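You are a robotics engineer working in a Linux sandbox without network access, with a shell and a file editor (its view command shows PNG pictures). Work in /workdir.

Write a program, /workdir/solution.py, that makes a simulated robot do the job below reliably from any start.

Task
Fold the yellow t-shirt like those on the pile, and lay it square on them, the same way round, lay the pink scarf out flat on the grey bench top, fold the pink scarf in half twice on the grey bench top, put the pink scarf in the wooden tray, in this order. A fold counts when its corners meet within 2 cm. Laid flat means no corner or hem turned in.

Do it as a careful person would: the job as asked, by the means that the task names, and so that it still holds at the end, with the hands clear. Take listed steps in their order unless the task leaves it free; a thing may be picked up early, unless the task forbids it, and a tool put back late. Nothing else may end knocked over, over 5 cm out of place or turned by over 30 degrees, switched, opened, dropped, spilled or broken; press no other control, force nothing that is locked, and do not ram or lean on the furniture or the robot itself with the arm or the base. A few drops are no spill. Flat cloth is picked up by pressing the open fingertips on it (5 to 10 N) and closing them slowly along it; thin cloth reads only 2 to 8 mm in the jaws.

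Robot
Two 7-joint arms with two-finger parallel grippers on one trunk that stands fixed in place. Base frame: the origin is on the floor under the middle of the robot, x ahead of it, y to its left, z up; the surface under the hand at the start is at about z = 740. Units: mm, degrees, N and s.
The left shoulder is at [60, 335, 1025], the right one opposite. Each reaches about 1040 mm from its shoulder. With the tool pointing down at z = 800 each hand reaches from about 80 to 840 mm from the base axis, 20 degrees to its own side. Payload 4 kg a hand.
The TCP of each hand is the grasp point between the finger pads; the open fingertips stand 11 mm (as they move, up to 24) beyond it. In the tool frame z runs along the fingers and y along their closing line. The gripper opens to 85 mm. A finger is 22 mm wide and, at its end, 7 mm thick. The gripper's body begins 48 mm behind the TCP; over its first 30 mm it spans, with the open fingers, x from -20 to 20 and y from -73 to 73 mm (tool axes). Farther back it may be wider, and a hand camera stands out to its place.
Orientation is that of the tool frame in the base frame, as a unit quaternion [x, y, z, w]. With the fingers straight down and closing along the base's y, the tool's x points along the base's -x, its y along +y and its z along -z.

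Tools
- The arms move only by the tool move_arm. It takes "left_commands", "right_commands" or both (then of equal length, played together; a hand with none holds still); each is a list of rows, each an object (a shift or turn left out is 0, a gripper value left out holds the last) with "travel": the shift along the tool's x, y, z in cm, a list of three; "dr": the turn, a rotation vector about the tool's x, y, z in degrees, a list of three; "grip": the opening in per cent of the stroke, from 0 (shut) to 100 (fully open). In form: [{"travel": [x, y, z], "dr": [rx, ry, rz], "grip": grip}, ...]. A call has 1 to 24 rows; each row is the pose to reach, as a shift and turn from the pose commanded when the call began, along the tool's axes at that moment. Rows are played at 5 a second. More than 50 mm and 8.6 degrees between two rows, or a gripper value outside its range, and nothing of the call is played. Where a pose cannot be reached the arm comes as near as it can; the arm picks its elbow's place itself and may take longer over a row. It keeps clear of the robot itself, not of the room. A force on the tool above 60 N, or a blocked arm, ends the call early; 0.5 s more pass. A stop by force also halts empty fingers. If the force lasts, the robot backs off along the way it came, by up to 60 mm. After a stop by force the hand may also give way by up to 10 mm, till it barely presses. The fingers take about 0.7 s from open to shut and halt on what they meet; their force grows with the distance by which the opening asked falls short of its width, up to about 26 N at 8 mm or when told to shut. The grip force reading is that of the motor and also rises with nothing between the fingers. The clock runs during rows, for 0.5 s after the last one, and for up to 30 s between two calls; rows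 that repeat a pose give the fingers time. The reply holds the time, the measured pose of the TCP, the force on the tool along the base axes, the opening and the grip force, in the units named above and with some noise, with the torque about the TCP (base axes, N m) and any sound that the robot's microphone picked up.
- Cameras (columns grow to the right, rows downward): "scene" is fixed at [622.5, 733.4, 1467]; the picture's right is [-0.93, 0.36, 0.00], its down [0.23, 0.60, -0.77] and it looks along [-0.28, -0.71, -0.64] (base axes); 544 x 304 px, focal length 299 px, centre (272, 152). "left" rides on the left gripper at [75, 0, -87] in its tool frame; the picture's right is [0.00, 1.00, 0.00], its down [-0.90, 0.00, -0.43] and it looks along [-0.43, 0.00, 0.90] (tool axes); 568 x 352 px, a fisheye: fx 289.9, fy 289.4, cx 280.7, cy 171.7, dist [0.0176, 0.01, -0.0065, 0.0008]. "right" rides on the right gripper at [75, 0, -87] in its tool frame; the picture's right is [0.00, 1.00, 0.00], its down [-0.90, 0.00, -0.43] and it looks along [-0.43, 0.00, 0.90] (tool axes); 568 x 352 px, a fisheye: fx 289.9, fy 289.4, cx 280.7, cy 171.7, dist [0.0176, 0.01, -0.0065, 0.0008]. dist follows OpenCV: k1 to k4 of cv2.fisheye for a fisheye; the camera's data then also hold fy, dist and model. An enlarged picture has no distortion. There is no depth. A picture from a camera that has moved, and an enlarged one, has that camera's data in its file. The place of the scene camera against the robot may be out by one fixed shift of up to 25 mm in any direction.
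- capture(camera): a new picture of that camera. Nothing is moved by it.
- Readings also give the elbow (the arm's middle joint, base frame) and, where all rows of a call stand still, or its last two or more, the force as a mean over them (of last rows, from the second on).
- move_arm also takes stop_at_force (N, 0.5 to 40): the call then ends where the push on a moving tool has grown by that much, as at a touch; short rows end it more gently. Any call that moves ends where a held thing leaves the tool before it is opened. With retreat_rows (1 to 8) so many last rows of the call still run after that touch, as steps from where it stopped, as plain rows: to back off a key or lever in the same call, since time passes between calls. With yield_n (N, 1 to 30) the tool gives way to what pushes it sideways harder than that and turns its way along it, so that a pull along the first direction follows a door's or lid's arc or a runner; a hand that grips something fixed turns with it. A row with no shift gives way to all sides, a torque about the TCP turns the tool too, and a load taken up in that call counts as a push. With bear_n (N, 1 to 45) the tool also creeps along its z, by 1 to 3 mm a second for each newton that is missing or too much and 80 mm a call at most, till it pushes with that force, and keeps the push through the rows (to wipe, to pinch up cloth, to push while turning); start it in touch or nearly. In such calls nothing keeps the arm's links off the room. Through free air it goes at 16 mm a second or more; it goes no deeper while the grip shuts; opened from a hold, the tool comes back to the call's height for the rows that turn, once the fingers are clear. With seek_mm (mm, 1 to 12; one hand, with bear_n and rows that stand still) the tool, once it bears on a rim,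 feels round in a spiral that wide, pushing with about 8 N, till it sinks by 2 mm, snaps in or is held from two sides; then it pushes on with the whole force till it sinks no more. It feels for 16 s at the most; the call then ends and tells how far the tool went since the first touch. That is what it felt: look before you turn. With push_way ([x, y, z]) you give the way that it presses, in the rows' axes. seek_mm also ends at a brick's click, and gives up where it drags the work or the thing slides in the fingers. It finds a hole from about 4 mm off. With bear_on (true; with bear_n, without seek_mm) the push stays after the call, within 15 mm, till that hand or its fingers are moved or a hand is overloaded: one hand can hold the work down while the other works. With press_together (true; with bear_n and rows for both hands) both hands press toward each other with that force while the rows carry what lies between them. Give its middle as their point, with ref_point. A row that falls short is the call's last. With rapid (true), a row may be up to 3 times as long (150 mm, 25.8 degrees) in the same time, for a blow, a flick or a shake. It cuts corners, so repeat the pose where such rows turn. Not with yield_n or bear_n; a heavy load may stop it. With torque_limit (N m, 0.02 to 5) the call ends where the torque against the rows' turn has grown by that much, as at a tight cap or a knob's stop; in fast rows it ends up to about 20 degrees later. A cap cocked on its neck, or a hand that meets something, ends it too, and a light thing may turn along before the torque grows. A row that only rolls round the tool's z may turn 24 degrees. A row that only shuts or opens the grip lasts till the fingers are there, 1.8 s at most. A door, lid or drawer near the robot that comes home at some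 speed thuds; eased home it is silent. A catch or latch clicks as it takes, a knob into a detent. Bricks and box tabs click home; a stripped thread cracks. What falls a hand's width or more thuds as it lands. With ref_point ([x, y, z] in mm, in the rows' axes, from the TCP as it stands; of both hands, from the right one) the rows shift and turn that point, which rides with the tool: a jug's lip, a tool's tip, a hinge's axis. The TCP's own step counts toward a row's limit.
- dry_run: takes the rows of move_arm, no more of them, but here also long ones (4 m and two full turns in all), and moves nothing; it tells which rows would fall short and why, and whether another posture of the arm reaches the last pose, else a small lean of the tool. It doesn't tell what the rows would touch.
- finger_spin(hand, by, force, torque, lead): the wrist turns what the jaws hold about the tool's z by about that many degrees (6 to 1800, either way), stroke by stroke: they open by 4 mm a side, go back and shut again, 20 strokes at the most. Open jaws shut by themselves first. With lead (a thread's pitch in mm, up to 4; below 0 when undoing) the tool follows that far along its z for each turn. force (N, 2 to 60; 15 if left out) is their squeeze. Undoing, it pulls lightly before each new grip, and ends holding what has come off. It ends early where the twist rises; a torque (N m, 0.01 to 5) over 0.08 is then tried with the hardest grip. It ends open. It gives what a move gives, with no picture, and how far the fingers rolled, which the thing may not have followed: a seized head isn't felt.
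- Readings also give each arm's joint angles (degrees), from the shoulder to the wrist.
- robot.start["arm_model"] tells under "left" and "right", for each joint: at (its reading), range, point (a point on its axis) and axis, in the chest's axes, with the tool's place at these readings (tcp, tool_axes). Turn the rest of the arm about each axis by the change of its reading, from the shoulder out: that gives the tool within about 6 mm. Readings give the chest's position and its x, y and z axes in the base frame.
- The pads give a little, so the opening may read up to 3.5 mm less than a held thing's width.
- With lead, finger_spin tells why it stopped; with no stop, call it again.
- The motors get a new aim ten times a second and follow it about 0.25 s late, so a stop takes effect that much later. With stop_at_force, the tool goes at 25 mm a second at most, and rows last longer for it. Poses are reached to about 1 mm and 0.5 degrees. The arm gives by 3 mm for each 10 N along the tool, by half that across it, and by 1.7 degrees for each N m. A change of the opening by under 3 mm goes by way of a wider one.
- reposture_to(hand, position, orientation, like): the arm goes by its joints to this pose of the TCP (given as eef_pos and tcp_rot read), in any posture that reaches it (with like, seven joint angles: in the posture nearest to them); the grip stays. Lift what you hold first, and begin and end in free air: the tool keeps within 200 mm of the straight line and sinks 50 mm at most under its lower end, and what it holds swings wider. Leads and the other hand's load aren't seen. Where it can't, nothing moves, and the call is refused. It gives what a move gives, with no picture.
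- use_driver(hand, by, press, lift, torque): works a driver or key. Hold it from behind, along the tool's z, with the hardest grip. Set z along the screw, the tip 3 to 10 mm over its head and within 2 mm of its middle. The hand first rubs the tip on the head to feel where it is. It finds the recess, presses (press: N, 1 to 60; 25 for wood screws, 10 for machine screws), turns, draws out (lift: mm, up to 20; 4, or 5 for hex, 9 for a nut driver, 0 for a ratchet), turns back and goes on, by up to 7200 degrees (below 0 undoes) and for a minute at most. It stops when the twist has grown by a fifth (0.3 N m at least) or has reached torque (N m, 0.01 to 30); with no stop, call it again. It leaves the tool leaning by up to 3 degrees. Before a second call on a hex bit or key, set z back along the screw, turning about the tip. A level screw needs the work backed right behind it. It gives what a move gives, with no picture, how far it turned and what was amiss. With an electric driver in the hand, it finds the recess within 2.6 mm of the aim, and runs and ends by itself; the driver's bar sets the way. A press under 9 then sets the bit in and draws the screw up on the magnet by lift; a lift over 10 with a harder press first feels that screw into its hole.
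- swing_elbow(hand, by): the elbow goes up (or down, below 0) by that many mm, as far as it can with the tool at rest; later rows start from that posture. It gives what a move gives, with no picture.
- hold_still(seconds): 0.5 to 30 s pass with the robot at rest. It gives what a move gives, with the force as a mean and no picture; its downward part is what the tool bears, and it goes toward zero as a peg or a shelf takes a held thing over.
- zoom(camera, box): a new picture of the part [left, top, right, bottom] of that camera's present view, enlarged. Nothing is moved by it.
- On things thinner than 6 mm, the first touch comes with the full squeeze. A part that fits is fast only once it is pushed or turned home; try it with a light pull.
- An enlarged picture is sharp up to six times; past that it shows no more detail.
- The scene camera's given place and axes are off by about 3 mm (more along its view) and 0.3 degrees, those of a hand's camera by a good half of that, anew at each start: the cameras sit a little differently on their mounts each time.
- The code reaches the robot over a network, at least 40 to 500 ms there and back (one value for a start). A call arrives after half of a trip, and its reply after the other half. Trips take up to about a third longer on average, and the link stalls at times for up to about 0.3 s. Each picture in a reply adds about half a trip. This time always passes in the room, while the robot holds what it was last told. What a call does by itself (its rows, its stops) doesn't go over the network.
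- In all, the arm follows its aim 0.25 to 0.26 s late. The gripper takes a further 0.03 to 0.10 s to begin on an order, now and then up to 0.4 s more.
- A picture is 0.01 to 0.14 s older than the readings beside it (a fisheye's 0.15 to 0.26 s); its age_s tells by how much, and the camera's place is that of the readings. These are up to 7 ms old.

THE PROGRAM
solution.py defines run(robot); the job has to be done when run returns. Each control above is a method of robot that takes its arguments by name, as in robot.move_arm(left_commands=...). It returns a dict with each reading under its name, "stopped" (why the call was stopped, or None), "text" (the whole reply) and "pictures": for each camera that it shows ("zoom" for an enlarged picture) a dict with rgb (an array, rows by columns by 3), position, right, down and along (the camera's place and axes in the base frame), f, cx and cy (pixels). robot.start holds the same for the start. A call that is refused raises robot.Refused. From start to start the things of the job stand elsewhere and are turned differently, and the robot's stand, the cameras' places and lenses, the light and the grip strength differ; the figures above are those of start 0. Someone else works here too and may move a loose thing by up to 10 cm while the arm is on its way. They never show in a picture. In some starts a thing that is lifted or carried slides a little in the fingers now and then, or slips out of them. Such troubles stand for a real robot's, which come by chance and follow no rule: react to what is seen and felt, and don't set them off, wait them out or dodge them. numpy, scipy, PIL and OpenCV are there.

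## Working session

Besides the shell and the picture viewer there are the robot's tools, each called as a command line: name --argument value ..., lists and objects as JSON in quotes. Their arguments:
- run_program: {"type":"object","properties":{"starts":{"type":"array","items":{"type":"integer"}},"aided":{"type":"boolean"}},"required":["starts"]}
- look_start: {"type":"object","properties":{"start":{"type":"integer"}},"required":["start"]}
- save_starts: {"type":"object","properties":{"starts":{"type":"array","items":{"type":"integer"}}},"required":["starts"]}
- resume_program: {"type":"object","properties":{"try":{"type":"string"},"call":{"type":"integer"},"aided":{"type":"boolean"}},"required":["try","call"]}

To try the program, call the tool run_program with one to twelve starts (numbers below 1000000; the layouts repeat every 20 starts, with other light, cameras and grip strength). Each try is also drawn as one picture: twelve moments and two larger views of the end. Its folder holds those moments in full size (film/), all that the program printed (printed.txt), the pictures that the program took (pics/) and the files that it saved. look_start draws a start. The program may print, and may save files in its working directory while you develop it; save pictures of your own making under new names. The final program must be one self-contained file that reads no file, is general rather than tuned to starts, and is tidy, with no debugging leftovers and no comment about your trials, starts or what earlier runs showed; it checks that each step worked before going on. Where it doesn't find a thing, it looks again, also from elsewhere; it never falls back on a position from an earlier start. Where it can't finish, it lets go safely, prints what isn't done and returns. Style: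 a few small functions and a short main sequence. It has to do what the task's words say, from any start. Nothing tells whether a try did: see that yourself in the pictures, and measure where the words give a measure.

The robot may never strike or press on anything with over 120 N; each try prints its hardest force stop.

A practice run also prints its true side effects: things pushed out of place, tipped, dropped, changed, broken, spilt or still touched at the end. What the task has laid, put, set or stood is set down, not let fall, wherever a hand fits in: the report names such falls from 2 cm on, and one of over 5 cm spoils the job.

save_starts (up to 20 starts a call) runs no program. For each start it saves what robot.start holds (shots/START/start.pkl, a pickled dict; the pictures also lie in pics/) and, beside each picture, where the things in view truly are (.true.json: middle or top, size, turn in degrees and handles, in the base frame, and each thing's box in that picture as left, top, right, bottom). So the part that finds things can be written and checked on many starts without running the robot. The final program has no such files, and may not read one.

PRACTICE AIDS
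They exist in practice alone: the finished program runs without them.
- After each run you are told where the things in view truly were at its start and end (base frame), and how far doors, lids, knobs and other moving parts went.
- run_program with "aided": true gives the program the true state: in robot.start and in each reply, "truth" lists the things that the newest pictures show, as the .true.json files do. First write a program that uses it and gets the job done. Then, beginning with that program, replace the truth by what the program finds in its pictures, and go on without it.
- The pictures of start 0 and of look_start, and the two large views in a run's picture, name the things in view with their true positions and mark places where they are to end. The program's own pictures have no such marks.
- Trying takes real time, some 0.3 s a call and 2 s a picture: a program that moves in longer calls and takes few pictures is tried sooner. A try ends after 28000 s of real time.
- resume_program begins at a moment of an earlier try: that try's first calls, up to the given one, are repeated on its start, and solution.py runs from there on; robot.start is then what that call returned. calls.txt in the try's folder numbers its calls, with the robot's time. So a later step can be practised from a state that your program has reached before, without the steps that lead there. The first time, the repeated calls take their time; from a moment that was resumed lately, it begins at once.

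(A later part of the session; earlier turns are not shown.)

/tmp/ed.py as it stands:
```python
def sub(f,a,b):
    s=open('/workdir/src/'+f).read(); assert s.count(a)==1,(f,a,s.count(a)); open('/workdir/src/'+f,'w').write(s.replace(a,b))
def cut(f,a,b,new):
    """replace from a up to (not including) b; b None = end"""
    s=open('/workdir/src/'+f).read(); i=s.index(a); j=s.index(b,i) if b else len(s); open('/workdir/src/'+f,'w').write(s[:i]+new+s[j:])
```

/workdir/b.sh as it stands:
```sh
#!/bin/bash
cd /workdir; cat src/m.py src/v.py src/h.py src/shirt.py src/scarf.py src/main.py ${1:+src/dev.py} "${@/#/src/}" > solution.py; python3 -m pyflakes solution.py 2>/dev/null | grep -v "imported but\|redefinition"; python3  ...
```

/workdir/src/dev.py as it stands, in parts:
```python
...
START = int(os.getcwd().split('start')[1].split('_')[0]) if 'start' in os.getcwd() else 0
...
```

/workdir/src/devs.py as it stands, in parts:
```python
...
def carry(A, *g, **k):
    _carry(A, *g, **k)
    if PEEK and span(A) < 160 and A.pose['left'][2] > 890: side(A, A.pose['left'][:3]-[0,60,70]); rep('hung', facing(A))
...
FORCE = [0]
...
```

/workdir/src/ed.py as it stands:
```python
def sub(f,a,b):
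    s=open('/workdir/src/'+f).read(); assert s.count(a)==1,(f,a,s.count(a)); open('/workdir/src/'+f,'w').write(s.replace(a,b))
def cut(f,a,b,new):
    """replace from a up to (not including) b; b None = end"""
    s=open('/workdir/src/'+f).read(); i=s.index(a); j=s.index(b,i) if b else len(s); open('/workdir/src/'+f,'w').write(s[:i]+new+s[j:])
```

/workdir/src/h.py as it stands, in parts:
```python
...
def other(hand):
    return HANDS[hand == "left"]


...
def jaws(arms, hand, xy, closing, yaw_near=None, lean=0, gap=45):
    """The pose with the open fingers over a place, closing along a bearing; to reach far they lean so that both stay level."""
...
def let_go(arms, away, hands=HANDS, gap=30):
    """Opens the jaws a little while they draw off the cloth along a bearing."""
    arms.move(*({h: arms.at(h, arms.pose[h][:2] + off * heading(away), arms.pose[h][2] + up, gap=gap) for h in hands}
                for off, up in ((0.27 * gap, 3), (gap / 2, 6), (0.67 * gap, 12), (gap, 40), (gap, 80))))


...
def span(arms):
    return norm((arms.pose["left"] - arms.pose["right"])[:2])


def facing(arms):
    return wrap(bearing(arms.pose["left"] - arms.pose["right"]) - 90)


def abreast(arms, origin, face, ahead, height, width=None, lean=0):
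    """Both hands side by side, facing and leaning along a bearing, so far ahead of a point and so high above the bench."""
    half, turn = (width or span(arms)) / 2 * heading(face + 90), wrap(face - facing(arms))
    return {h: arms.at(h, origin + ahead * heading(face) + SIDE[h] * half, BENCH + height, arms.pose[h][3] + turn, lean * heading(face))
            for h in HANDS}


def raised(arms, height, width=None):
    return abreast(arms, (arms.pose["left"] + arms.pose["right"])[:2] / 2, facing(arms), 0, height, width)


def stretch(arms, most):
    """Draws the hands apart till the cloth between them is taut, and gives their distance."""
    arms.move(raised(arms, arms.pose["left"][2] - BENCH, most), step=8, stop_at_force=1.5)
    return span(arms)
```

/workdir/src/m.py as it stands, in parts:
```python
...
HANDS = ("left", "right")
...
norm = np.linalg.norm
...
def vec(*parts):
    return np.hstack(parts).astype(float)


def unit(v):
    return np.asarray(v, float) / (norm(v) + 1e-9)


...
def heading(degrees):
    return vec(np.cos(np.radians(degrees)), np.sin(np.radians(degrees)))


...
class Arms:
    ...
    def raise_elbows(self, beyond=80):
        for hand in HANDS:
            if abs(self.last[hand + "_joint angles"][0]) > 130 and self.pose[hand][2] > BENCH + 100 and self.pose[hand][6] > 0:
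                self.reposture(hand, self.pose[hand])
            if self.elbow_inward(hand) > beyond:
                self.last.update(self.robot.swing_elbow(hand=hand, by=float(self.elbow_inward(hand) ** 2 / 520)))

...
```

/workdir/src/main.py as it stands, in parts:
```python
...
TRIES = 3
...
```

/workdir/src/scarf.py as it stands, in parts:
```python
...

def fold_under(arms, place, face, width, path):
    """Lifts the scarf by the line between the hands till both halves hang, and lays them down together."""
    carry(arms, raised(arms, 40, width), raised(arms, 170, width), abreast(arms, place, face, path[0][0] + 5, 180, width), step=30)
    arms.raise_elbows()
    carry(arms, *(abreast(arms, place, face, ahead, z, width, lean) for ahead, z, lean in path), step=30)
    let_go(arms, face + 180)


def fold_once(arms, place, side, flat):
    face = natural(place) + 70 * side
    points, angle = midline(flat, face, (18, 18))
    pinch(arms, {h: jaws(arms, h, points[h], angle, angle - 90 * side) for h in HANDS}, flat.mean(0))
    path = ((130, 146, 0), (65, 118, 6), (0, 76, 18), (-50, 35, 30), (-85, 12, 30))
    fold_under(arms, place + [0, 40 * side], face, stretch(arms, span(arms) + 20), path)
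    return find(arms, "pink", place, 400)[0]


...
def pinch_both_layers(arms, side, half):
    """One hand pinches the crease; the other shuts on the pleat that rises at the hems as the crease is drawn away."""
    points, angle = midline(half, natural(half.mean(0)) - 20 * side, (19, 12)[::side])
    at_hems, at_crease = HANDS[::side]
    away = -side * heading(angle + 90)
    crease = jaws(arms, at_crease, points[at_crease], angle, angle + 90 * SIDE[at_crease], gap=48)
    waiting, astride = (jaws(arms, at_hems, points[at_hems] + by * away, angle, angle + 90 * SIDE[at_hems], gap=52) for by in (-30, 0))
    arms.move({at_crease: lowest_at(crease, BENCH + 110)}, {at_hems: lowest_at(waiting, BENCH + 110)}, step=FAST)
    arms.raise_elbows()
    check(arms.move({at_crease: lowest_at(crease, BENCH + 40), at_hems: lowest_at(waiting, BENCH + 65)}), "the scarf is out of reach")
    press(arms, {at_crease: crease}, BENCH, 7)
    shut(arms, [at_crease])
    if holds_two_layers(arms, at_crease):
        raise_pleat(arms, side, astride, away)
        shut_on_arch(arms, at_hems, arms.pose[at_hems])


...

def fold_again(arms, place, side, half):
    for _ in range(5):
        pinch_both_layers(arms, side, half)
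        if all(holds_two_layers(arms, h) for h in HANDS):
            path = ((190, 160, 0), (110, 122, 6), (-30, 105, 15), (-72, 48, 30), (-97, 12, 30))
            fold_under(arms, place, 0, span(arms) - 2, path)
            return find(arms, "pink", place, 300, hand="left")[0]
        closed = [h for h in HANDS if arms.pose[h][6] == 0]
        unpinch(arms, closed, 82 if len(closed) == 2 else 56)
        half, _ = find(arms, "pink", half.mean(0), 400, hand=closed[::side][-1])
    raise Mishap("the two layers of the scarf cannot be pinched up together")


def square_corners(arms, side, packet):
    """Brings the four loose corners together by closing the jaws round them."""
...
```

```bash
cd /workdir && cat src/v.py src/shirt.py src/dev.py s.sh; cat src/w6.py
```

```text
# ---------------------------------------------------------------- seeing

HUES = {"yellow": (41, 10, 0.53), "pink": (335, 22, 0.22), "teal": (183, 22, 0.4), "brown": (16, 14, 0.25)}
BENCH_X = (195, 985)
Corner = namedtuple("Corner", "xy out bend")


def project(camera, points):
    d = np.asarray(points, float) - camera["position"]
    x, y, z = d @ camera["right"], d @ camera["down"], d @ camera["along"]
    if camera.get("model") == "fisheye":
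        r = np.hypot(x, y) + 1e-9
        angle = np.arctan2(r, z)
        scale = angle * np.polyval([*camera["dist"][::-1], 1], angle**2) / r
    else:
        scale = 1 / np.maximum(z, 1e-3)
    return np.stack([camera["cx"] + camera["f"] * x * scale, camera["cy"] + camera.get("fy", camera["f"]) * y * scale], -1)


def disc(radius):
    return cv2.getStructuringElement(cv2.MORPH_ELLIPSE, (2 * radius + 1,) * 2)


class TopView:
    """A picture redrawn from above on a level plane, 1 mm to the pixel; columns run along x and rows along y."""

    def __init__(self, camera, y, z=BENCH + 3, span=420):
        self.origin = vec(BENCH_X[0], round(y) - span)
        ys, xs = np.mgrid[:2 * span, :BENCH_X[1] - BENCH_X[0]]
        where = project(camera, np.dstack([xs + self.origin[0], ys + self.origin[1], np.full(xs.shape, z)])).astype(np.float32)
        rgb = cv2.remap(np.asarray(camera["rgb"], np.float32), where, None, cv2.INTER_LINEAR)
        self.seen = rgb.max(2) > 0
        pale = rgb[(rgb.min(2) > 0.62 * rgb.max(2)) & (rgb.min(2) > 55)]
        self.rgb = rgb / (np.median(pale, 0) if len(pale) else np.float32(128))
        self.hue, self.saturation, self.value = cv2.split(cv2.cvtColor(cv2.GaussianBlur(self.rgb, (0, 0), 1), cv2.COLOR_RGB2HSV))

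    def coloured(self, colour):
        hue, spread, saturation = HUES[colour]
        return ((abs(wrap(self.hue - hue)) < spread) & (self.saturation > saturation) & (self.value > 0.2)).astype(np.uint8)

    def outline(self, colour):
        """The outline of the largest patch of that colour, in the base frame; None if there is none."""
        mask = cv2.morphologyEx(cv2.morphologyEx(self.coloured(colour), cv2.MORPH_CLOSE, disc(3)), cv2.MORPH_OPEN, disc(2))
        patch = max(cv2.findContours(mask, cv2.RETR_EXTERNAL, cv2.CHAIN_APPROX_NONE)[0], key=cv2.contourArea, default=None)
        return None if patch is None or cv2.contourArea(patch) < 5000 else evenly(cv2.approxPolyDP(patch, 1, True)[:, 0] + self.origin)

    def shows_all(self, outline):
        inner = cv2.erode(np.uint8(self.seen), disc(5), borderValue=0)
        return inner[tuple(np.int32(outline - self.origin).T[::-1])].all()

    def white_within(self, outline):
        """The area of white print inside an outline."""
        inner = cv2.erode(cv2.fillPoly(np.zeros(self.seen.shape, np.uint8), [np.int32(outline - self.origin)], 1), disc(8))
        return np.count_nonzero(inner & (self.saturation < 0.65 * np.median(self.saturation[inner > 0])))


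def rectangle(outline, near=0.0):
    """Middle, bearing (the side nearest to the given one) and size of the tightest rectangle round an outline."""
    middle, _, angle = cv2.minAreaRect(np.float32(outline))
    angle = near + wrap(angle - near, 90)
    return vec(middle), angle, vec(np.ptp(outline @ heading(angle)), np.ptp(outline @ heading(angle + 90)))


def folded_shirt(outline):
    """The rectangle round a folded shirt, with its bearing toward the neck: the end that fills it least."""
    middle, angle, size = rectangle(outline)
    angle += 90 * (size[1] > size[0])
    end = np.linspace([max(size), -0.8 * min(size)], [max(size), 0.8 * min(size)], 30) / 2
    return rectangle(outline, max(wrap(angle), wrap(angle + 180), key=lambda way: misses(outline, placed(end, middle, way)).mean()))


def misses(outline, points):
    return cKDTree(outline).query(points)[0]


def evenly(polygon):
    """Points every 3 mm along a polygon, anticlockwise."""
    ring = np.vstack([polygon, polygon[:1]])[::1 if cv2.contourArea(np.float32(polygon), True) > 0 else -1]
    run = vec(0, np.cumsum(norm(np.diff(ring, axis=0), axis=1)))
    return np.stack([np.interp(np.arange(0, run[-1], 3), run, axis) for axis in ring.T], 1)


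def chords(outline, back, ahead):
    d = np.roll(outline, -ahead, 0) - np.roll(outline, back, 0)
    return d / (norm(d, axis=1, keepdims=True) + 1e-9)


def corners(outline, least=40, legs=10):
    """Place, outward bearing and bend of each outer corner of an outline, the sharpest first."""
    before, after = bearing(chords(outline, legs, 0).T), bearing(chords(outline, 0, legs).T)
    bend = wrap(after - before)
    peaks = np.flatnonzero((bend == maximum_filter1d(bend, 2 * legs + 1, mode="wrap")) & (bend > least))
    found = []
    for i in peaks[np.argsort(-bend[peaks])]:
        out, near = before[i] + bend[i] / 2 - 90, np.roll(outline, legs // 2 - i, 0)[:legs + 1]
        found.append(Corner(near[np.argmax(near @ heading(out))], wrap(out), bend[i]))
    return found


def placed(points, origin, angle):
    return np.asarray(points, float) @ np.array([heading(angle), heading(angle + 90)]) + origin


def fit(polygon, outline):
    """Lays a polygon along as much of an outline as it can: the share of it that matches, its origin and its bearing."""
    shape, tangents = evenly(polygon), chords(outline, 2, 2)
    tree = cKDTree(np.hstack([outline, 14 * tangents]))
    best = (0, outline.mean(0), 0)
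    for seen, own in itertools.product(corners(outline)[:9], corners(shape, 70)):
        angle = seen.out - own.out
        origin = seen.xy - placed(own.xy, 0, angle)
        for slack in (45, 35, 25, 18, 14, 12, 12):
            points = placed(shape[::3], origin, angle)
            distance, i = tree.query(np.hstack([points, 14 * chords(points, 1, 1)]))
            weight, (tx, ty) = np.exp(-(distance / slack) ** 2), tangents[i].T
            rows = np.stack([-ty, tx, ((points - origin) * tangents[i]).sum(1) / 200], 1)
            errors = ((outline[i] - points) * rows[:, :2]).sum(1)
            change = np.linalg.solve(rows.T * weight @ rows + 0.3 * np.eye(3), rows.T * weight @ errors)
            origin, angle = origin + change[:2], angle + np.degrees(change[2] / 200)
        best = max(best, (weight.mean(), origin, wrap(angle)), key=lambda found: found[0])
    return best


# ---------------------------------------------------------------- the t-shirt

HALF_SHIRT = np.array([[0, 158], [255, 158], [252, 197], [328, 245], [396, 135], [438, 52], [420, 20]], float)
SHIRT = np.vstack([HALF_SHIRT, HALF_SHIRT[::-1] * [1, -1]])
HEMS, CUFFS = SHIRT[[0, -1]], SHIRT[[3, -4]]
BODY = np.array([(x, y) for x, y in evenly(SHIRT) if abs(y) < 130 or 30 < x < 230])
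PILE_TOP = 781.0


def jaws_at_tip(arms, hand, tip, depth):
    return jaws(arms, hand, tip.xy - depth * heading(tip.out), tip.out)


def tips_at(outline, points):
    """The corners of an outline that lie at two points, the left one first; None unless both show, side by side."""
    tips = [min(corners(outline), key=lambda tip: norm(tip.xy - point)) for point in points]
    if max(norm(tip.xy - point) for tip, point in zip(tips, points)) < 36 and abs(unit(tips[0].xy - tips[1].xy)[1]) > 0.25:
        return sorted(tips, key=lambda tip: -tip.xy[1])


def drape(arms, place, way, height, width, most):
    """Stretches the shirt between the hands and draws it out over the bench, away from the robot (way 1) or toward it (-1)."""
    start = abreast(arms, place, 0, 0, height, width)
    carry(arms, raised(arms, 170), {h: vec(p[:3], np.clip(p[3], -60, 60), p[4:]) for h, p in start.items()})
    width = stretch(arms, most) - 6
    path = ((-160, height), (-160, height - 60), (90, 115), (235, 45), (260, 6)) if way > 0 else ((280, height), (260, height - 60), (0, 120), (-195, 40), (-220, 5))
    carry(arms, *(abreast(arms, place, 0, ahead, z, width) for ahead, z in path))
    let_go(arms, 90 - 90 * way, gap=45)


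def unfurl(arms, place, outline, tip):
    """Draws the shirt out into a strip by one tip, takes its far end with the other hand and spreads it."""
    def right(x, y, height):
        return {"right": arms.at("right", place + [x, y], BENCH + height, 0, 0)}

    arms.move({"left": arms.at("left", (450, place[1] + 480), 1100, 0, 0)}, step=FAST)
    pinch(arms, {"right": jaws_at_tip(arms, "right", tip, 15)}, outline.mean(0), above=170)
    carry(arms, {"right": arms.at("right", z=BENCH + 330)}, right(30, 100, 520), right(30, -100, 240), right(60, -300, 80))
    outline, _ = find(arms, "yellow", place + [30, 100], 380, hand="left", whole=False)
    end = max(corners(outline), key=lambda corner: norm(corner.xy - arms.pose["right"][:2]))
    pinch(arms, {"left": jaws_at_tip(arms, "left", end, 15)}, outline.mean(0))
    drape(arms, place, 1, 410, span(arms) - 20, 540)


def spread_shirt(arms, place, xy):
    """Lays the shirt flat, print up and neck away from the robot; gives the middle of its hem and its bearing."""
    height = 400
    for _ in range(9):
        outline, view = find(arms, "yellow", xy, height)
        share, origin, angle = fit(SHIRT, outline)
        flat = misses(outline, placed(BODY, origin, angle)).max() < 30 and abs(angle) < 30
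        if flat and view.white_within(outline) > 600:
            return origin, angle
        hems, cuffs = (share > 0.38 and tips_at(outline, placed(pair, origin, angle)) for pair in (HEMS, CUFFS))
        if flat or not (hems or cuffs):
            unfurl(arms, place, outline, (hems or corners(outline))[0])
        else:
            pinch(arms, {h: jaws_at_tip(arms, h, tip, 20) for h, tip in zip(HANDS, hems or cuffs)}, outline.mean(0))
            drape(arms, place, *((-1, 465, 255, 330) if hems else (1, 400, 420, 520)))
        xy, height = place, 540
    raise Mishap("the t-shirt does not lie flat")


def fold_sides(arms, place, origin, angle):
    """Hangs the shirt from one fold line and lays it down forth and back, so that both sides end underneath."""
    side = free_side(place)
    line = placed([[15, 80 * side], [404, 80 * side]], origin, angle)
    pinch(arms, {h: jaws(arms, h, xy, angle + 90) for h, xy in zip(HANDS[::side], line)}, line.mean(0))
    width, centre, face = span(arms) + 3, place - [45, 0], 65 * side
    carry(arms, raised(arms, 120), abreast(arms, centre, face, 100, 335, width))
    arms.raise_elbows()
    path = ((-70, 158), (-208, 88), (-100, 107), (0, 72), (50, 30), (70, 6))
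    carry(arms, *(abreast(arms, centre, face, ahead, z, width) for ahead, z in path), step=30)
    let_go(arms, face)


def over_pile(arms, pile, ahead, height, width):
    """Both hands over the pile, drawn toward the left shoulder where the left arm would not reach so far."""
    middle, neck, _ = pile
    poses = abreast(arms, placed([0, -6], middle, neck), neck, ahead, height, width)
    poses["left"][4:6] = 25 * heading(neck - 90)
    out = poses["left"][:3] - SHOULDER["left"]
    return {h: vec(p[:2] - max(norm(out) - 1035, 0) * unit(out[:2]), p[2:]) for h, p in poses.items()}


def lay_on_pile(arms, strip, pile):
    """Hangs the strip from its middle and lays it on the pile, the hem half under the neck half."""
    middle, neck, size = folded_shirt(strip)
    check(400 < size[0] < 480 and 150 < size[1] < 225, "the sides of the t-shirt are not folded in")
    along, across = placed(strip - middle, 0, -neck).T
    crease = size[0] / 2 - 230
    edges = across[abs(along - crease) < 20]
    left, right = placed([[crease, edges.max() - 27], [crease, edges.min() + 16]], middle, neck)
    pinch(arms, {"left": jaws(arms, "left", left, neck, neck - 90, 25 * heading(neck - 90)), "right": jaws(arms, "right", right, neck, neck - 90)}, middle, BENCH + 2)
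    width = span(arms)
    carry(arms, {h: arms.at(h, z=BENCH + 270) for h in HANDS}, over_pile(arms, pile, 132, 290, width))
    path = [over_pile(arms, pile, ahead, z, width) for ahead, z in ((127, 228), (72, 213), (-58, 85), (-93, 55))]
    carry(arms, *path[:-1], {h: lowest_at(within_reach(h, p), PILE_TOP + 12) for h, p in path[-1].items()}, step=30)
    let_go(arms, pile[1] + 180)


import pickle, os, json, glob, builtins, time, sys, traceback
T0 = time.time()
START = int(os.getcwd().split('start')[1].split('_')[0]) if 'start' in os.getcwd() else 0
def print(*a, **k):
    with open('log.txt','a') as f: builtins.print(*a, file=f)
def log(A, n, hands=HANDS, joints=False):
    L = A.last
    M = {h: A.measured(h, A.pose[h][3]) for h in hands}
    print('%-9s %.0f/%.1f'%(n, time.time()-T0, L['clock']), *[f"| {h[0]} {np.round(M[h][:6]).astype(int).tolist()} e{norm((M[h]-A.pose[h])[:3]):.0f} " + (f"q{np.round(L[h+'_joint angles']).astype(int).tolist()} ez{L[h+'_elbow'][2]:.0f}" if joints else f"F{np.round(L[h+'_force']).astype(int).tolist()} w{L[h+'_width']} el{A.elbow_inward(h):.0f} q{L[h+'_joint angles'][6]:.0f}") for h in hands])
TRUTH = {}
class Spy:
    def __init__(s, r): s.r = r; s.start = r.start; s.Refused = r.Refused; s.n = 0
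    def __getattr__(s, name):
        def call(**k):
            r = getattr(s.r, name)(**k); s.n += 1
            if name in ('move_arm','swing_elbow','reposture_to'):
                extra=[l[:170] for l in r['text'].split('\n') if not l.startswith(('left_','right_','clock','chest','stops so')) and 'joints allow' not in l and 'as much as was asked' not in l and l.strip()]
                if extra: print('   !', s.n, *extra)
            elif name in ('zoom','capture'):
                print('   pic', s.n, name, k.get('camera'))
                for t in r.get('truth',[]):
                    d = {k: t.get(k) for k in (('own_corners','neck','lies_open','top_z') if 'top_z' in t else ('centre','yaw') if 'tilt' in t else ()) if k in t}
                    if d and TRUTH.get(t['name']) != d: print('   truth', t['name'].replace('folded ','')[:4], str(d).replace('.0,',',').replace('.0]',']').replace("'",''))
                    if d: TRUTH[t['name']] = d
            return r
        return call
def side(A, p, half=45):
    if 'scene' not in A.robot.start.setdefault('pictures',{}): A.robot.start['pictures']['scene'] = A.robot.capture(camera='scene')['pictures']['scene']
    u,v = project(A.robot.start['pictures']['scene'], p); u=np.clip(u,half*1.6,543-half*1.6); v=np.clip(v,half,303-half)
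    A.robot.zoom(camera='scene', box=[int(u-half*1.6),int(v-half),int(u+half*1.6),int(v+half)])
def own(): return np.array(TRUTH['pink scarf']['own_corners'], float)
def _wrap(name):
    f = globals()[name]
    def g(A, *a, **k):
        try: return f(A, *a, **k)
        finally: log(A, name, list(a[0]) if name in ('press','shut','pinch','carry') else HANDS)
    globals()[name] = g
for _n in ('shut','pinch','carry','stretch','let_go'): _wrap(_n)
def _show(name, fmt):
    f = globals()[name]
    def g(*a, **k):
        r = f(*a, **k); print(name, fmt(r, *a)); return r
    globals()[name] = g
R0 = lambda x: str(np.round(x).astype(int).tolist()).replace(' ','')
_show('fit', lambda r,*a: '%.2f %s %d'%(r[0],R0(r[1]),r[2]))
_show('folded_shirt', lambda r,*a: ' '.join(map(R0,r)))
#!/bin/bash
date; for d in $(ls -d /workdir/runs/$1_start* | sort -V); do echo "== ${d##*start} $(head -1 $d/log.txt | cut -c33-) $(grep -h -E "^flat" $d/log.txt | tail -n +2 | cut -d' ' -f2,3 | tr '\n' ';')"; grep -h -E "^>> (w|undo|first|second)" $d/log.txt | sed -E 's/>> //; s/w (.)[a-z]+ /\1/' | tr '\n' ' '; echo; grep -h -E "^(>>|MISHAP|off)" $d/log.txt | grep -v -E "^>> (w|undo|first|second|${2:-zzz})" | cut -c1-120; grep -h '!' $d/log.txt | grep -v "held thing left" | sed 's/hand out of reach, approached as far as the arm can//' | cut -c1-110 | head -2; done
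import sys,re,glob,numpy as np,ast
from numpy.linalg import norm
rows=[]
for run in sys.argv[1:]:
  for d in sorted(glob.glob(f'/workdir/runs/{run}_start*')):
    q=None; st=None
    for l in open(d+'/log.txt'):
        if 'truth pink' in l: q=np.array(ast.literal_eval(re.search(r'\[\[.*\]\]',l).group()),float)[:,:2]
        if l.startswith('flat'): flat=q
        if l.startswith('>> fold1'):
            c=np.array(ast.literal_eval(l.split()[3])); sg=np.sign(c[0,1]); off=sg*(c[0,1]+c[3,1]-c[1,1]-c[2,1])/2
            f=np.radians(58 if sg>0 else -62); a=np.array([np.cos(f),np.sin(f)]); b=np.array([-a[1],a[0]])*sg
            u=(flat-flat.mean(0))@a; v=(flat-flat.mean(0))@b
            idx=[int(np.argmax(su*u+sv*v)) for su,sv in ((1,1),(-1,1),(-1,-1),(1,-1))]; Q0=q[idx]
        if l.startswith('>> again'): Q0=q[idx]
        if l.startswith('work_jaws_shut'):
            P=[np.array(ast.literal_eval(m),float)[:2] for m in re.findall(r'\| . (\[.*?\])',l)]; H,C=P[::int(sg)]
            Q=q[idx]; t=Q0[0]+Q0[1]-Q0[2]-Q0[3]; t/=norm(t)
            e=[((Q[0]+Q[3])/2-H)@t,((Q[1]+Q[2])/2-H)@t]; e0=[((Q0[0]+Q0[3])/2-C)@t,((Q0[1]+Q0[2])/2-C)@t]
            st=f"{d[-12:-9]}_{d.split('start')[1]:>3} {''.join(map(str,idx))} eTop {e[0]:5.1f} eBot {e[1]:5.1f} | C {e0[0]:5.1f} {e0[1]:5.1f} | short {norm(Q0[0]-Q0[3])-norm(Q[0]-Q[3]):4.0f} {norm(Q0[1]-Q0[2])-norm(Q[1]-Q[2]):4.0f} | pair {(Q[0]-Q[1])@t:4.0f} {(Q[2]-Q[3])@t:4.0f} was {(Q0[0]-Q0[1])@t:4.0f} {(Q0[2]-Q0[3])@t:4.0f}"
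        if l.startswith('>> fold2') and st:
            c=np.array(ast.literal_eval(l.split()[3])); tt=(c[:,0]-sg*c[:,1])/2**.5
            rows.append((int(l.split()[-1]),st+' => '+l.split()[-1]+' '+str(np.round(tt).astype(int)))); st=None
for r in sorted(rows): print(r[1])
```

```bash
cd /workdir
python3 - <<'E'
exec(open('src/ed.py').read())
sub('scarf.py','''def fold_under(arms, place, face, width, path):
    """Lifts the scarf by the line between the hands till both halves hang, and lays them down together."""
    carry(arms, raised(arms, 40, width), raised(arms, 170, width), abreast(arms, place, face, path[0][0] + 5, 180, width), step=30)
    arms.raise_elbows()
    carry(arms, *(abreast(arms, place, face, ahead, z, width, lean) for ahead, z, lean in path), step=30)
    let_go(arms, face + 180)
''','''def canted(poses, low, dip):
    """Both hands' poses, turned about the other hand till the low one has dipped so far."""
    across = (poses[low] - poses[other(low)])[:2]
    angle = np.arcsin(dip / norm(across))
    return {h: p - vec((h == low) * vec((1 - np.cos(angle)) * across, dip), 0, np.degrees(angle) * unit(across), 0) for h, p in poses.items()}


def fold_under(arms, width, path):
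    """Lifts the scarf by the line between the hands till both halves hang, and lays them down together."""
    carry(arms, raised(arms, 40, width), raised(arms, 170, width), path[0], step=30)
    arms.raise_elbows()
    carry(arms, *path[1:], step=30)
    let_go(arms, facing(arms) + 180)
''')
sub('scarf.py','''    path = ((130, 146, 0), (65, 118, 6), (0, 76, 18), (-50, 35, 30), (-85, 12, 30))
    fold_under(arms, place + [0, 40 * side], face, stretch(arms, span(arms) + 20), path)
''','''    width = stretch(arms, span(arms) + 20)
    path = ((135, 180, 0), (130, 146, 0), (65, 118, 6), (0, 76, 18), (-50, 35, 30), (-85, 12, 30))
    fold_under(arms, width, [abreast(arms, place + [0, 40 * side], face, ahead, z, width, lean) for ahead, z, lean in path])
''')
sub('scarf.py','''            path = ((190, 160, 0), (110, 122, 6), (-30, 105, 15), (-72, 48, 30), (-97, 12, 30))
            fold_under(arms, place, 0, span(arms) - 2, path)
''','''            width = span(arms) - 2
            fold_under(arms, width, [canted(abreast(arms, place, 0, ahead, z, width, lean), HANDS[::side][1], dip) for ahead, z, lean, dip in path])
''')
sub('scarf.py','''def fold_again(arms, place, side, half):
''','''def fold_again(arms, place, side, half):
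    """The side with the crease meets the bench first and draws the loose corners after it."""
    path = ((195, 180, 0, 30), (150, 150, 3, 30), (100, 132, 6, 25), (50, 120, 9, 10), (-30, 105, 15, 0), (-72, 48, 30, 0), (-97, 12, 30, 0))
''')
sub('scarf.py','''    waiting, astride = (jaws(arms, at_hems, points[at_hems] + by * away, angle,''','''    waiting, astride = (jaws(arms, at_hems, points[at_hems] + 2 * heading(angle) + by * away, angle,''')
E
cat > src/e40.py <<'E'
K = START % 12
def shirt_to_pile(*a): pass
DIP = (1, 1.4)[K%2]
VARIANT = dict(dip=DIP, force=K%3==0); TRIES = 1
if K%3 == 0: FORCE[0] = 1
_canted = canted
def canted(p, low, dip): return _canted(p, low, dip*DIP)
def neaten(arms, side, packet): return square_corners(arms, side, packet)
E
./b.sh devs.py e40.py; grep -n "heading(angle) + by" src/scarf.py; python3 src/w6.py 056 | cut -c1-150
```

```text
142:    waiting, astride = (jaws(arms, at_hems, points[at_hems] + 2 * heading(angle) + by * away, angle, angle + 90 * SIDE[at_hems], gap=52) for by in (-30, 0))
056_245 3012 eTop  -0.0 eBot   2.8 | C  -3.3  -0.6 | short   49   50 | pair   -4    2 was   -4    1 => 12 [-6  3  1  2]
056_251 3012 eTop   1.6 eBot   3.1 | C  -2.0   1.6 | short   45   41 | pair   -3   -0 was   -3    4 => 12 [-6  1  4  2]
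056_240 0123 eTop  -3.0 eBot  -1.1 | C   3.4   3.9 | short   61   60 | pair   -2    2 was    1    1 => 13 [-8  4  0  3]
056_242 3012 eTop  -3.4 eBot  -1.8 | C  -2.9  -1.8 | short   54   53 | pair   -2    1 was   -1    1 => 13 [-7  1  1  4]
056_250 2103 eTop  -1.5 eBot  -4.1 | C   0.4  -3.0 | short   42   40 | pair    1   -5 was    2   -5 => 13 [-8  4  1  3]
056_248 3210 eTop   1.7 eBot   3.3 | C  -0.6   1.9 | short   61   61 | pair   -2    1 was   -3    2 => 14 [-6  2  3  0]
056_246 3012 eTop  -4.6 eBot  -1.4 | C  -0.2   2.9 | short   58   56 | pair   -4    3 was   -3    3 => 15 [-8  3  4  1]
056_247 3012 eTop  -3.3 eBot  -1.4 | C  -3.3  -2.2 | short   28   28 | pair   -4   -0 was   -3   -1 => 18 [-11   6   4   1]
056_243 3012 eTop  -7.1 eBot  -6.1 | C  -0.2   1.8 | short   43   43 | pair   -3   -1 was   -4    0 => 21 [-12  -1   4   8]
056_249 3012 eTop  -5.9 eBot  -1.4 | C  -3.9   0.4 | short   45   45 | pair  -10   -1 was  -10   -1 => 22 [-15   6   6   2]
056_244 3012 eTop   1.1 eBot  -0.2 | C   3.6   2.7 | short   60   59 | pair   -1   -3 was   -1   -2 => 31 [-1  2 -1  0]
056_241 2301 eTop   1.2 eBot   1.0 | C  -3.3  -3.9 | short   49   45 | pair   -4   -4 was   -1   -2 => 37 [-13   6  13  -4]
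```

run_program --starts '[260,261,262,263,264,265,266,267,268,269,270,271]' --aided true

```text
start 260: the program ran to its end; ended at 198 s after 94 calls; force stops 0; side effects: none; picture: runs/061_start260/film.png
truly, at the start (base frame, mm): yellow t-shirt middle [622.0, -576.0, 774.0], its own corners (two of the hem, then the upper outer ends) [[559.0, -574.0, 742.0], [615.0, -574.0, 741.0], [656.0, -672.0, 741.0], [568.0, -494.0, 741.0]], the middle of its top edge [706.0, -592.0, 745.0], 20% lying open; pink scarf middle [643.0, 284.0, 757.0], its own corners [[676.0, 250.0, 741.0], [706.0, 364.0, 741.0], [545.0, 371.0, 741.0], [535.0, 169.0, 741.0]], 37% lying open; grey bench top top [598.0, -160.0, 740.0], turned 90.0 degrees; wooden tray top [363.0, 240.0, 746.0], turned -90.0 degrees; wooden tray middle [363.0, 240.0, 754.0], turned -90.0 degrees
truly, at the end (base frame, mm): yellow t-shirt middle [622.0, -576.0, 774.0], its own corners (two of the hem, then the upper outer ends) [[559.0, -574.0, 742.0], [615.0, -574.0, 741.0], [656.0, -672.0, 741.0], [568.0, -494.0, 741.0]], the middle of its top edge [706.0, -592.0, 745.0], 20% lying open; pink scarf middle [361.0, 233.0, 749.0], its own corners [[424.0, 142.0, 749.0], [423.0, 139.0, 750.0], [419.0, 143.0, 754.0], [426.0, 143.0, 747.0]], 26% lying open; grey bench top top [598.0, -160.0, 740.0], turned 90.0 degrees; wooden tray top [363.0, 240.0, 746.0], turned -90.0 degrees; wooden tray middle [363.0, 240.0, 754.0], turned -90.0 degrees

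start 261: the program ran to its end; ended at 280 s after 128 calls; force stops 0; side effects: none; picture: runs/061_start261/film.png
truly, at the start (base frame, mm): yellow t-shirt middle [622.0, -576.0, 774.0], its own corners (two of the hem, then the upper outer ends) [[559.0, -574.0, 742.0], [615.0, -574.0, 741.0], [656.0, -672.0, 741.0], [568.0, -494.0, 741.0]], the middle of its top edge [706.0, -592.0, 745.0], 20% lying open; pink scarf middle [643.0, 284.0, 757.0], its own corners [[676.0, 250.0, 741.0], [706.0, 364.0, 741.0], [545.0, 371.0, 741.0], [535.0, 169.0, 741.0]], 37% lying open; grey bench top top [598.0, -160.0, 740.0], turned 90.0 degrees; wooden tray top [363.0, 240.0, 746.0], turned -90.0 degrees; wooden tray middle [363.0, 240.0, 754.0], turned -90.0 degrees
truly, at the end (base frame, mm): yellow t-shirt middle [622.0, -576.0, 774.0], its own corners (two of the hem, then the upper outer ends) [[559.0, -574.0, 742.0], [615.0, -574.0, 741.0], [656.0, -672.0, 741.0], [568.0, -494.0, 741.0]], the middle of its top edge [706.0, -592.0, 745.0], 20% lying open; pink scarf middle [363.0, 239.0, 749.0], its own corners [[434.0, 149.0, 748.0], [422.0, 151.0, 757.0], [427.0, 152.0, 759.0], [434.0, 155.0, 747.0]], 26% lying open; grey bench top top [598.0, -160.0, 740.0], turned 90.0 degrees; wooden tray top [363.0, 240.0, 746.0], turned -90.0 degrees; wooden tray middle [363.0, 240.0, 754.0], turned -90.0 degrees

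start 262: the program ran to its end; ended at 201 s after 94 calls; force stops 0; side effects: none; picture: runs/061_start262/film.png
truly, at the start (base frame, mm): yellow t-shirt middle [615.0, -684.0, 774.0], its own corners (two of the hem, then the upper outer ends) [[677.0, -685.0, 742.0], [622.0, -685.0, 741.0], [580.0, -587.0, 741.0], [669.0, -765.0, 741.0]], the middle of its top edge [530.0, -668.0, 745.0], 20% lying open; pink scarf middle [643.0, 184.0, 757.0], its own corners [[676.0, 150.0, 741.0], [706.0, 264.0, 741.0], [545.0, 271.0, 741.0], [535.0, 69.0, 741.0]], 37% lying open; grey bench top top [598.0, -260.0, 740.0], turned 90.0 degrees; wooden tray top [364.0, 122.0, 746.0], turned -90.0 degrees; wooden tray middle [364.0, 122.0, 754.0], turned -90.0 degrees; folded teal t-shirt middle [362.0, -697.0, 771.0], turned -87.0 degrees; folded green t-shirt middle [373.0, -692.0, 750.0], turned -90.0 degrees
truly, at the end (base frame, mm): yellow t-shirt middle [615.0, -684.0, 774.0], its own corners (two of the hem, then the upper outer ends) [[677.0, -685.0, 742.0], [622.0, -685.0, 741.0], [580.0, -587.0, 741.0], [669.0, -765.0, 741.0]], the middle of its top edge [530.0, -668.0, 745.0], 20% lying open; pink scarf middle [362.0, 114.0, 749.0], its own corners [[432.0, 26.0, 747.0], [429.0, 23.0, 749.0], [430.0, 24.0, 757.0], [434.0, 28.0, 747.0]], 26% lying open; grey bench top top [598.0, -260.0, 740.0], turned 90.0 degrees; wooden tray top [364.0, 122.0, 746.0], turned -90.0 degrees; wooden tray middle [364.0, 122.0, 754.0], turned -90.0 degrees

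start 263: the program ran to its end; ended at 222 s after 94 calls; force stops 0; side effects: none; picture: runs/061_start263/film.png
truly, at the start (base frame, mm): yellow t-shirt middle [621.0, -576.0, 774.0], its own corners (two of the hem, then the upper outer ends) [[559.0, -574.0, 742.0], [615.0, -575.0, 741.0], [656.0, -672.0, 741.0], [567.0, -494.0, 741.0]], the middle of its top edge [706.0, -592.0, 745.0], 20% lying open; pink scarf middle [643.0, 284.0, 757.0], its own corners [[676.0, 250.0, 741.0], [706.0, 363.0, 741.0], [545.0, 371.0, 741.0], [535.0, 169.0, 741.0]], 37% lying open; grey bench top top [598.0, -160.0, 740.0], turned 90.0 degrees; wooden tray top [363.0, 240.0, 746.0], turned -90.0 degrees; wooden tray middle [363.0, 240.0, 754.0], turned -90.0 degrees
truly, at the end (base frame, mm): yellow t-shirt middle [621.0, -576.0, 774.0], its own corners (two of the hem, then the upper outer ends) [[559.0, -574.0, 742.0], [615.0, -575.0, 741.0], [656.0, -672.0, 741.0], [567.0, -494.0, 741.0]], the middle of its top edge [706.0, -592.0, 745.0], 20% lying open; pink scarf middle [364.0, 235.0, 749.0], its own corners [[433.0, 147.0, 750.0], [432.0, 145.0, 750.0], [434.0, 146.0, 753.0], [434.0, 150.0, 747.0]], 26% lying open; grey bench top top [598.0, -160.0, 740.0], turned 90.0 degrees; wooden tray top [363.0, 240.0, 746.0], turned -90.0 degrees; wooden tray middle [363.0, 240.0, 754.0], turned -90.0 degrees

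start 264: the program ran to its end; ended at 259 s after 112 calls; force stops 0; side effects: none; picture: runs/061_start264/film.png
truly, at the start (base frame, mm): yellow t-shirt middle [621.0, -576.0, 774.0], its own corners (two of the hem, then the upper outer ends) [[559.0, -574.0, 742.0], [615.0, -575.0, 741.0], [656.0, -672.0, 741.0], [567.0, -494.0, 741.0]], the middle of its top edge [706.0, -592.0, 745.0], 20% lying open; pink scarf middle [643.0, 284.0, 757.0], its own corners [[676.0, 250.0, 741.0], [706.0, 363.0, 741.0], [545.0, 371.0, 741.0], [535.0, 169.0, 741.0]], 37% lying open; grey bench top top [598.0, -160.0, 740.0], turned 90.0 degrees; wooden tray top [363.0, 240.0, 746.0], turned -90.0 degrees; wooden tray middle [363.0, 240.0, 754.0], turned -90.0 degrees
truly, at the end (base frame, mm): yellow t-shirt middle [621.0, -576.0, 774.0], its own corners (two of the hem, then the upper outer ends) [[559.0, -574.0, 742.0], [615.0, -575.0, 741.0], [656.0, -672.0, 741.0], [567.0, -494.0, 741.0]], the middle of its top edge [706.0, -592.0, 745.0], 20% lying open; pink scarf middle [364.0, 238.0, 749.0], its own corners [[432.0, 149.0, 748.0], [431.0, 148.0, 749.0], [432.0, 149.0, 751.0], [433.0, 152.0, 747.0]], 26% lying open; grey bench top top [598.0, -160.0, 740.0], turned 90.0 degrees; wooden tray top [363.0, 240.0, 746.0], turned -90.0 degrees; wooden tray middle [363.0, 240.0, 754.0], turned -90.0 degrees

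start 265: the program ran to its end; ended at 225 s after 105 calls; force stops 0; side effects: none; picture: runs/061_start265/film.png
truly, at the start (base frame, mm): yellow t-shirt middle [621.0, -576.0, 774.0], its own corners (two of the hem, then the upper outer ends) [[559.0, -574.0, 742.0], [615.0, -575.0, 741.0], [656.0, -672.0, 741.0], [567.0, -494.0, 741.0]], the middle of its top edge [706.0, -592.0, 745.0], 20% lying open; pink scarf middle [643.0, 284.0, 757.0], its own corners [[676.0, 250.0, 741.0], [706.0, 363.0, 741.0], [545.0, 371.0, 741.0], [535.0, 169.0, 741.0]], 37% lying open; grey bench top top [598.0, -160.0, 740.0], turned 90.0 degrees; wooden tray top [363.0, 240.0, 746.0], turned -90.0 degrees; wooden tray middle [363.0, 240.0, 754.0], turned -90.0 degrees
truly, at the end (base frame, mm): yellow t-shirt middle [621.0, -576.0, 774.0], its own corners (two of the hem, then the upper outer ends) [[559.0, -574.0, 742.0], [615.0, -575.0, 741.0], [656.0, -672.0, 741.0], [567.0, -494.0, 741.0]], the middle of its top edge [706.0, -592.0, 745.0], 20% lying open; pink scarf middle [358.0, 237.0, 749.0], its own corners [[420.0, 144.0, 749.0], [420.0, 142.0, 750.0], [419.0, 145.0, 759.0], [425.0, 151.0, 747.0]], 26% lying open; grey bench top top [598.0, -160.0, 740.0], turned 90.0 degrees; wooden tray top [363.0, 240.0, 746.0], turned -90.0 degrees; wooden tray middle [363.0, 240.0, 754.0], turned -90.0 degrees

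start 266: the program ran to its end; ended at 235 s after 95 calls; force stops 0; side effects: none; picture: runs/061_start266/film.png
truly, at the start (base frame, mm): yellow t-shirt middle [622.0, -576.0, 774.0], its own corners (two of the hem, then the upper outer ends) [[559.0, -574.0, 742.0], [615.0, -574.0, 741.0], [656.0, -672.0, 741.0], [568.0, -494.0, 741.0]], the middle of its top edge [706.0, -592.0, 745.0], 20% lying open; pink scarf middle [643.0, 284.0, 757.0], its own corners [[676.0, 250.0, 741.0], [706.0, 364.0, 741.0], [545.0, 371.0, 741.0], [535.0, 169.0, 741.0]], 37% lying open; grey bench top top [598.0, -160.0, 740.0], turned 90.0 degrees; wooden tray top [363.0, 240.0, 746.0], turned -90.0 degrees; wooden tray middle [363.0, 240.0, 754.0], turned -90.0 degrees
truly, at the end (base frame, mm): yellow t-shirt middle [622.0, -576.0, 774.0], its own corners (two of the hem, then the upper outer ends) [[559.0, -574.0, 742.0], [615.0, -574.0, 741.0], [656.0, -672.0, 741.0], [568.0, -494.0, 741.0]], the middle of its top edge [706.0, -592.0, 745.0], 20% lying open; pink scarf middle [360.0, 237.0, 749.0], its own corners [[424.0, 145.0, 751.0], [423.0, 143.0, 752.0], [421.0, 146.0, 762.0], [424.0, 148.0, 747.0]], 26% lying open; grey bench top top [598.0, -160.0, 740.0], turned 90.0 degrees; wooden tray top [363.0, 240.0, 746.0], turned -90.0 degrees; wooden tray middle [363.0, 240.0, 754.0], turned -90.0 degrees

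start 267: the program ran to its end; ended at 351 s after 131 calls; force stops 0; side effects: none; picture: runs/061_start267/film.png
truly, at the start (base frame, mm): yellow t-shirt middle [622.0, -576.0, 774.0], its own corners (two of the hem, then the upper outer ends) [[559.0, -574.0, 742.0], [615.0, -574.0, 741.0], [656.0, -672.0, 741.0], [568.0, -494.0, 741.0]], the middle of its top edge [706.0, -592.0, 745.0], 20% lying open; pink scarf middle [643.0, 284.0, 757.0], its own corners [[676.0, 250.0, 741.0], [706.0, 364.0, 741.0], [545.0, 371.0, 741.0], [535.0, 169.0, 741.0]], 37% lying open; grey bench top top [598.0, -160.0, 740.0], turned 90.0 degrees; wooden tray top [363.0, 240.0, 746.0], turned -90.0 degrees; wooden tray middle [363.0, 240.0, 754.0], turned -90.0 degrees; folded teal t-shirt middle [374.0, -578.0, 771.0], turned -79.0 degrees; folded green t-shirt middle [385.0, -566.0, 750.0], turned -82.0 degrees
truly, at the end (base frame, mm): yellow t-shirt middle [622.0, -576.0, 774.0], its own corners (two of the hem, then the upper outer ends) [[559.0, -574.0, 742.0], [615.0, -574.0, 741.0], [656.0, -672.0, 741.0], [568.0, -494.0, 741.0]], the middle of its top edge [706.0, -592.0, 745.0], 20% lying open; pink scarf middle [353.0, 224.0, 750.0], its own corners [[398.0, 127.0, 767.0], [399.0, 126.0, 773.0], [401.0, 137.0, 759.0], [415.0, 142.0, 747.0]], 26% lying open; grey bench top top [598.0, -160.0, 740.0], turned 90.0 degrees; wooden tray top [363.0, 240.0, 746.0], turned -90.0 degrees; wooden tray middle [363.0, 240.0, 754.0], turned -90.0 degrees

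start 268: the program ran to its end; ended at 205 s after 84 calls; force stops 0; side effects: none; picture: runs/061_start268/film.png
truly, at the start (base frame, mm): yellow t-shirt middle [615.0, -284.0, 774.0], its own corners (two of the hem, then the upper outer ends) [[677.0, -286.0, 742.0], [621.0, -285.0, 741.0], [580.0, -188.0, 741.0], [669.0, -366.0, 741.0]], the middle of its top edge [530.0, -268.0, 745.0], 20% lying open; pink scarf middle [643.0, 584.0, 757.0], its own corners [[676.0, 550.0, 741.0], [706.0, 663.0, 741.0], [545.0, 671.0, 741.0], [535.0, 469.0, 741.0]], 37% lying open; grey bench top top [598.0, 140.0, 740.0], turned 90.0 degrees; wooden tray top [361.0, 516.0, 746.0], turned -89.0 degrees; wooden tray middle [361.0, 516.0, 754.0], turned -89.0 degrees; folded teal t-shirt middle [367.0, -264.0, 771.0], turned -101.0 degrees
truly, at the end (base frame, mm): yellow t-shirt middle [615.0, -284.0, 774.0], its own corners (two of the hem, then the upper outer ends) [[677.0, -286.0, 742.0], [621.0, -285.0, 741.0], [580.0, -188.0, 741.0], [669.0, -366.0, 741.0]], the middle of its top edge [530.0, -268.0, 745.0], 20% lying open; pink scarf middle [368.0, 510.0, 748.0], its own corners [[300.0, 419.0, 753.0], [303.0, 418.0, 750.0], [305.0, 419.0, 748.0], [300.0, 424.0, 748.0]], 26% lying open; grey bench top top [598.0, 140.0, 740.0], turned 90.0 degrees; wooden tray top [361.0, 516.0, 746.0], turned -89.0 degrees; wooden tray middle [361.0, 516.0, 754.0], turned -89.0 degrees; folded teal t-shirt middle [367.0, -264.0, 771.0], turned -101.0 degrees; folded green t-shirt middle [377.0, -267.0, 750.0], turned -103.0 degrees

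start 269: the program ran to its end; ended at 229 s after 95 calls; force stops 0; side effects: none; picture: runs/061_start269/film.png
truly, at the start (base frame, mm): yellow t-shirt middle [622.0, -576.0, 774.0], its own corners (two of the hem, then the upper outer ends) [[559.0, -574.0, 742.0], [615.0, -574.0, 741.0], [656.0, -672.0, 741.0], [568.0, -494.0, 741.0]], the middle of its top edge [706.0, -592.0, 745.0], 20% lying open; pink scarf middle [643.0, 284.0, 757.0], its own corners [[676.0, 250.0, 741.0], [706.0, 364.0, 741.0], [545.0, 371.0, 741.0], [535.0, 169.0, 741.0]], 37% lying open; grey bench top top [598.0, -160.0, 740.0], turned 90.0 degrees; wooden tray top [363.0, 240.0, 746.0], turned -90.0 degrees; wooden tray middle [363.0, 240.0, 754.0], turned -90.0 degrees; folded teal t-shirt middle [379.0, -557.0, 771.0], turned -92.0 degrees; folded green t-shirt middle [389.0, -556.0, 750.0], turned -95.0 degrees
truly, at the end (base frame, mm): yellow t-shirt middle [622.0, -576.0, 774.0], its own corners (two of the hem, then the upper outer ends) [[559.0, -574.0, 742.0], [615.0, -574.0, 741.0], [656.0, -672.0, 741.0], [568.0, -494.0, 741.0]], the middle of its top edge [706.0, -592.0, 745.0], 20% lying open; pink scarf middle [363.0, 237.0, 749.0], its own corners [[423.0, 144.0, 748.0], [424.0, 142.0, 749.0], [425.0, 142.0, 752.0], [427.0, 148.0, 747.0]], 26% lying open; grey bench top top [598.0, -160.0, 740.0], turned 90.0 degrees; wooden tray top [363.0, 240.0, 746.0], turned -90.0 degrees; wooden tray middle [363.0, 240.0, 754.0], turned -90.0 degrees

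start 270: the program ran to its end; ended at 233 s after 101 calls; force stops 0; side effects: none; picture: runs/061_start270/film.png
truly, at the start (base frame, mm): yellow t-shirt middle [621.0, -576.0, 774.0], its own corners (two of the hem, then the upper outer ends) [[559.0, -574.0, 742.0], [615.0, -575.0, 741.0], [656.0, -672.0, 741.0], [567.0, -494.0, 741.0]], the middle of its top edge [706.0, -592.0, 745.0], 20% lying open; pink scarf middle [643.0, 284.0, 757.0], its own corners [[676.0, 250.0, 741.0], [706.0, 363.0, 741.0], [545.0, 371.0, 741.0], [535.0, 169.0, 741.0]], 37% lying open; grey bench top top [598.0, -160.0, 740.0], turned 90.0 degrees; wooden tray top [363.0, 240.0, 746.0], turned -90.0 degrees; wooden tray middle [363.0, 240.0, 754.0], turned -90.0 degrees
truly, at the end (base frame, mm): yellow t-shirt middle [621.0, -576.0, 774.0], its own corners (two of the hem, then the upper outer ends) [[559.0, -574.0, 742.0], [615.0, -575.0, 741.0], [656.0, -672.0, 741.0], [567.0, -494.0, 741.0]], the middle of its top edge [706.0, -592.0, 745.0], 20% lying open; pink scarf middle [364.0, 237.0, 749.0], its own corners [[431.0, 148.0, 749.0], [428.0, 145.0, 750.0], [429.0, 150.0, 759.0], [434.0, 151.0, 747.0]], 26% lying open; grey bench top top [598.0, -160.0, 740.0], turned 90.0 degrees; wooden tray top [363.0, 240.0, 746.0], turned -90.0 degrees; wooden tray middle [363.0, 240.0, 754.0], turned -90.0 degrees

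start 271: the program ran to its end; ended at 200 s after 96 calls; force stops 0; side effects: none; picture: runs/061_start271/film.png
truly, at the start (base frame, mm): yellow t-shirt middle [622.0, -576.0, 774.0], its own corners (two of the hem, then the upper outer ends) [[559.0, -574.0, 742.0], [615.0, -574.0, 741.0], [656.0, -672.0, 741.0], [568.0, -494.0, 741.0]], the middle of its top edge [706.0, -592.0, 745.0], 20% lying open; pink scarf middle [643.0, 284.0, 757.0], its own corners [[676.0, 250.0, 741.0], [706.0, 364.0, 741.0], [545.0, 371.0, 741.0], [535.0, 169.0, 741.0]], 37% lying open; grey bench top top [598.0, -160.0, 740.0], turned 90.0 degrees; wooden tray top [363.0, 240.0, 746.0], turned -90.0 degrees; wooden tray middle [363.0, 240.0, 754.0], turned -90.0 degrees; folded teal t-shirt middle [365.0, -619.0, 771.0], turned -79.0 degrees; folded green t-shirt middle [376.0, -607.0, 750.0], turned -82.0 degrees
truly, at the end (base frame, mm): yellow t-shirt middle [622.0, -576.0, 774.0], its own corners (two of the hem, then the upper outer ends) [[559.0, -574.0, 742.0], [615.0, -574.0, 741.0], [656.0, -672.0, 741.0], [568.0, -494.0, 741.0]], the middle of its top edge [706.0, -592.0, 745.0], 20% lying open; pink scarf middle [360.0, 237.0, 749.0], its own corners [[424.0, 145.0, 750.0], [421.0, 142.0, 751.0], [418.0, 144.0, 754.0], [425.0, 147.0, 747.0]], 26% lying open; grey bench top top [598.0, -160.0, 740.0], turned 90.0 degrees; wooden tray top [363.0, 240.0, 746.0], turned -90.0 degrees; wooden tray middle [363.0, 240.0, 754.0], turned -90.0 degrees
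```

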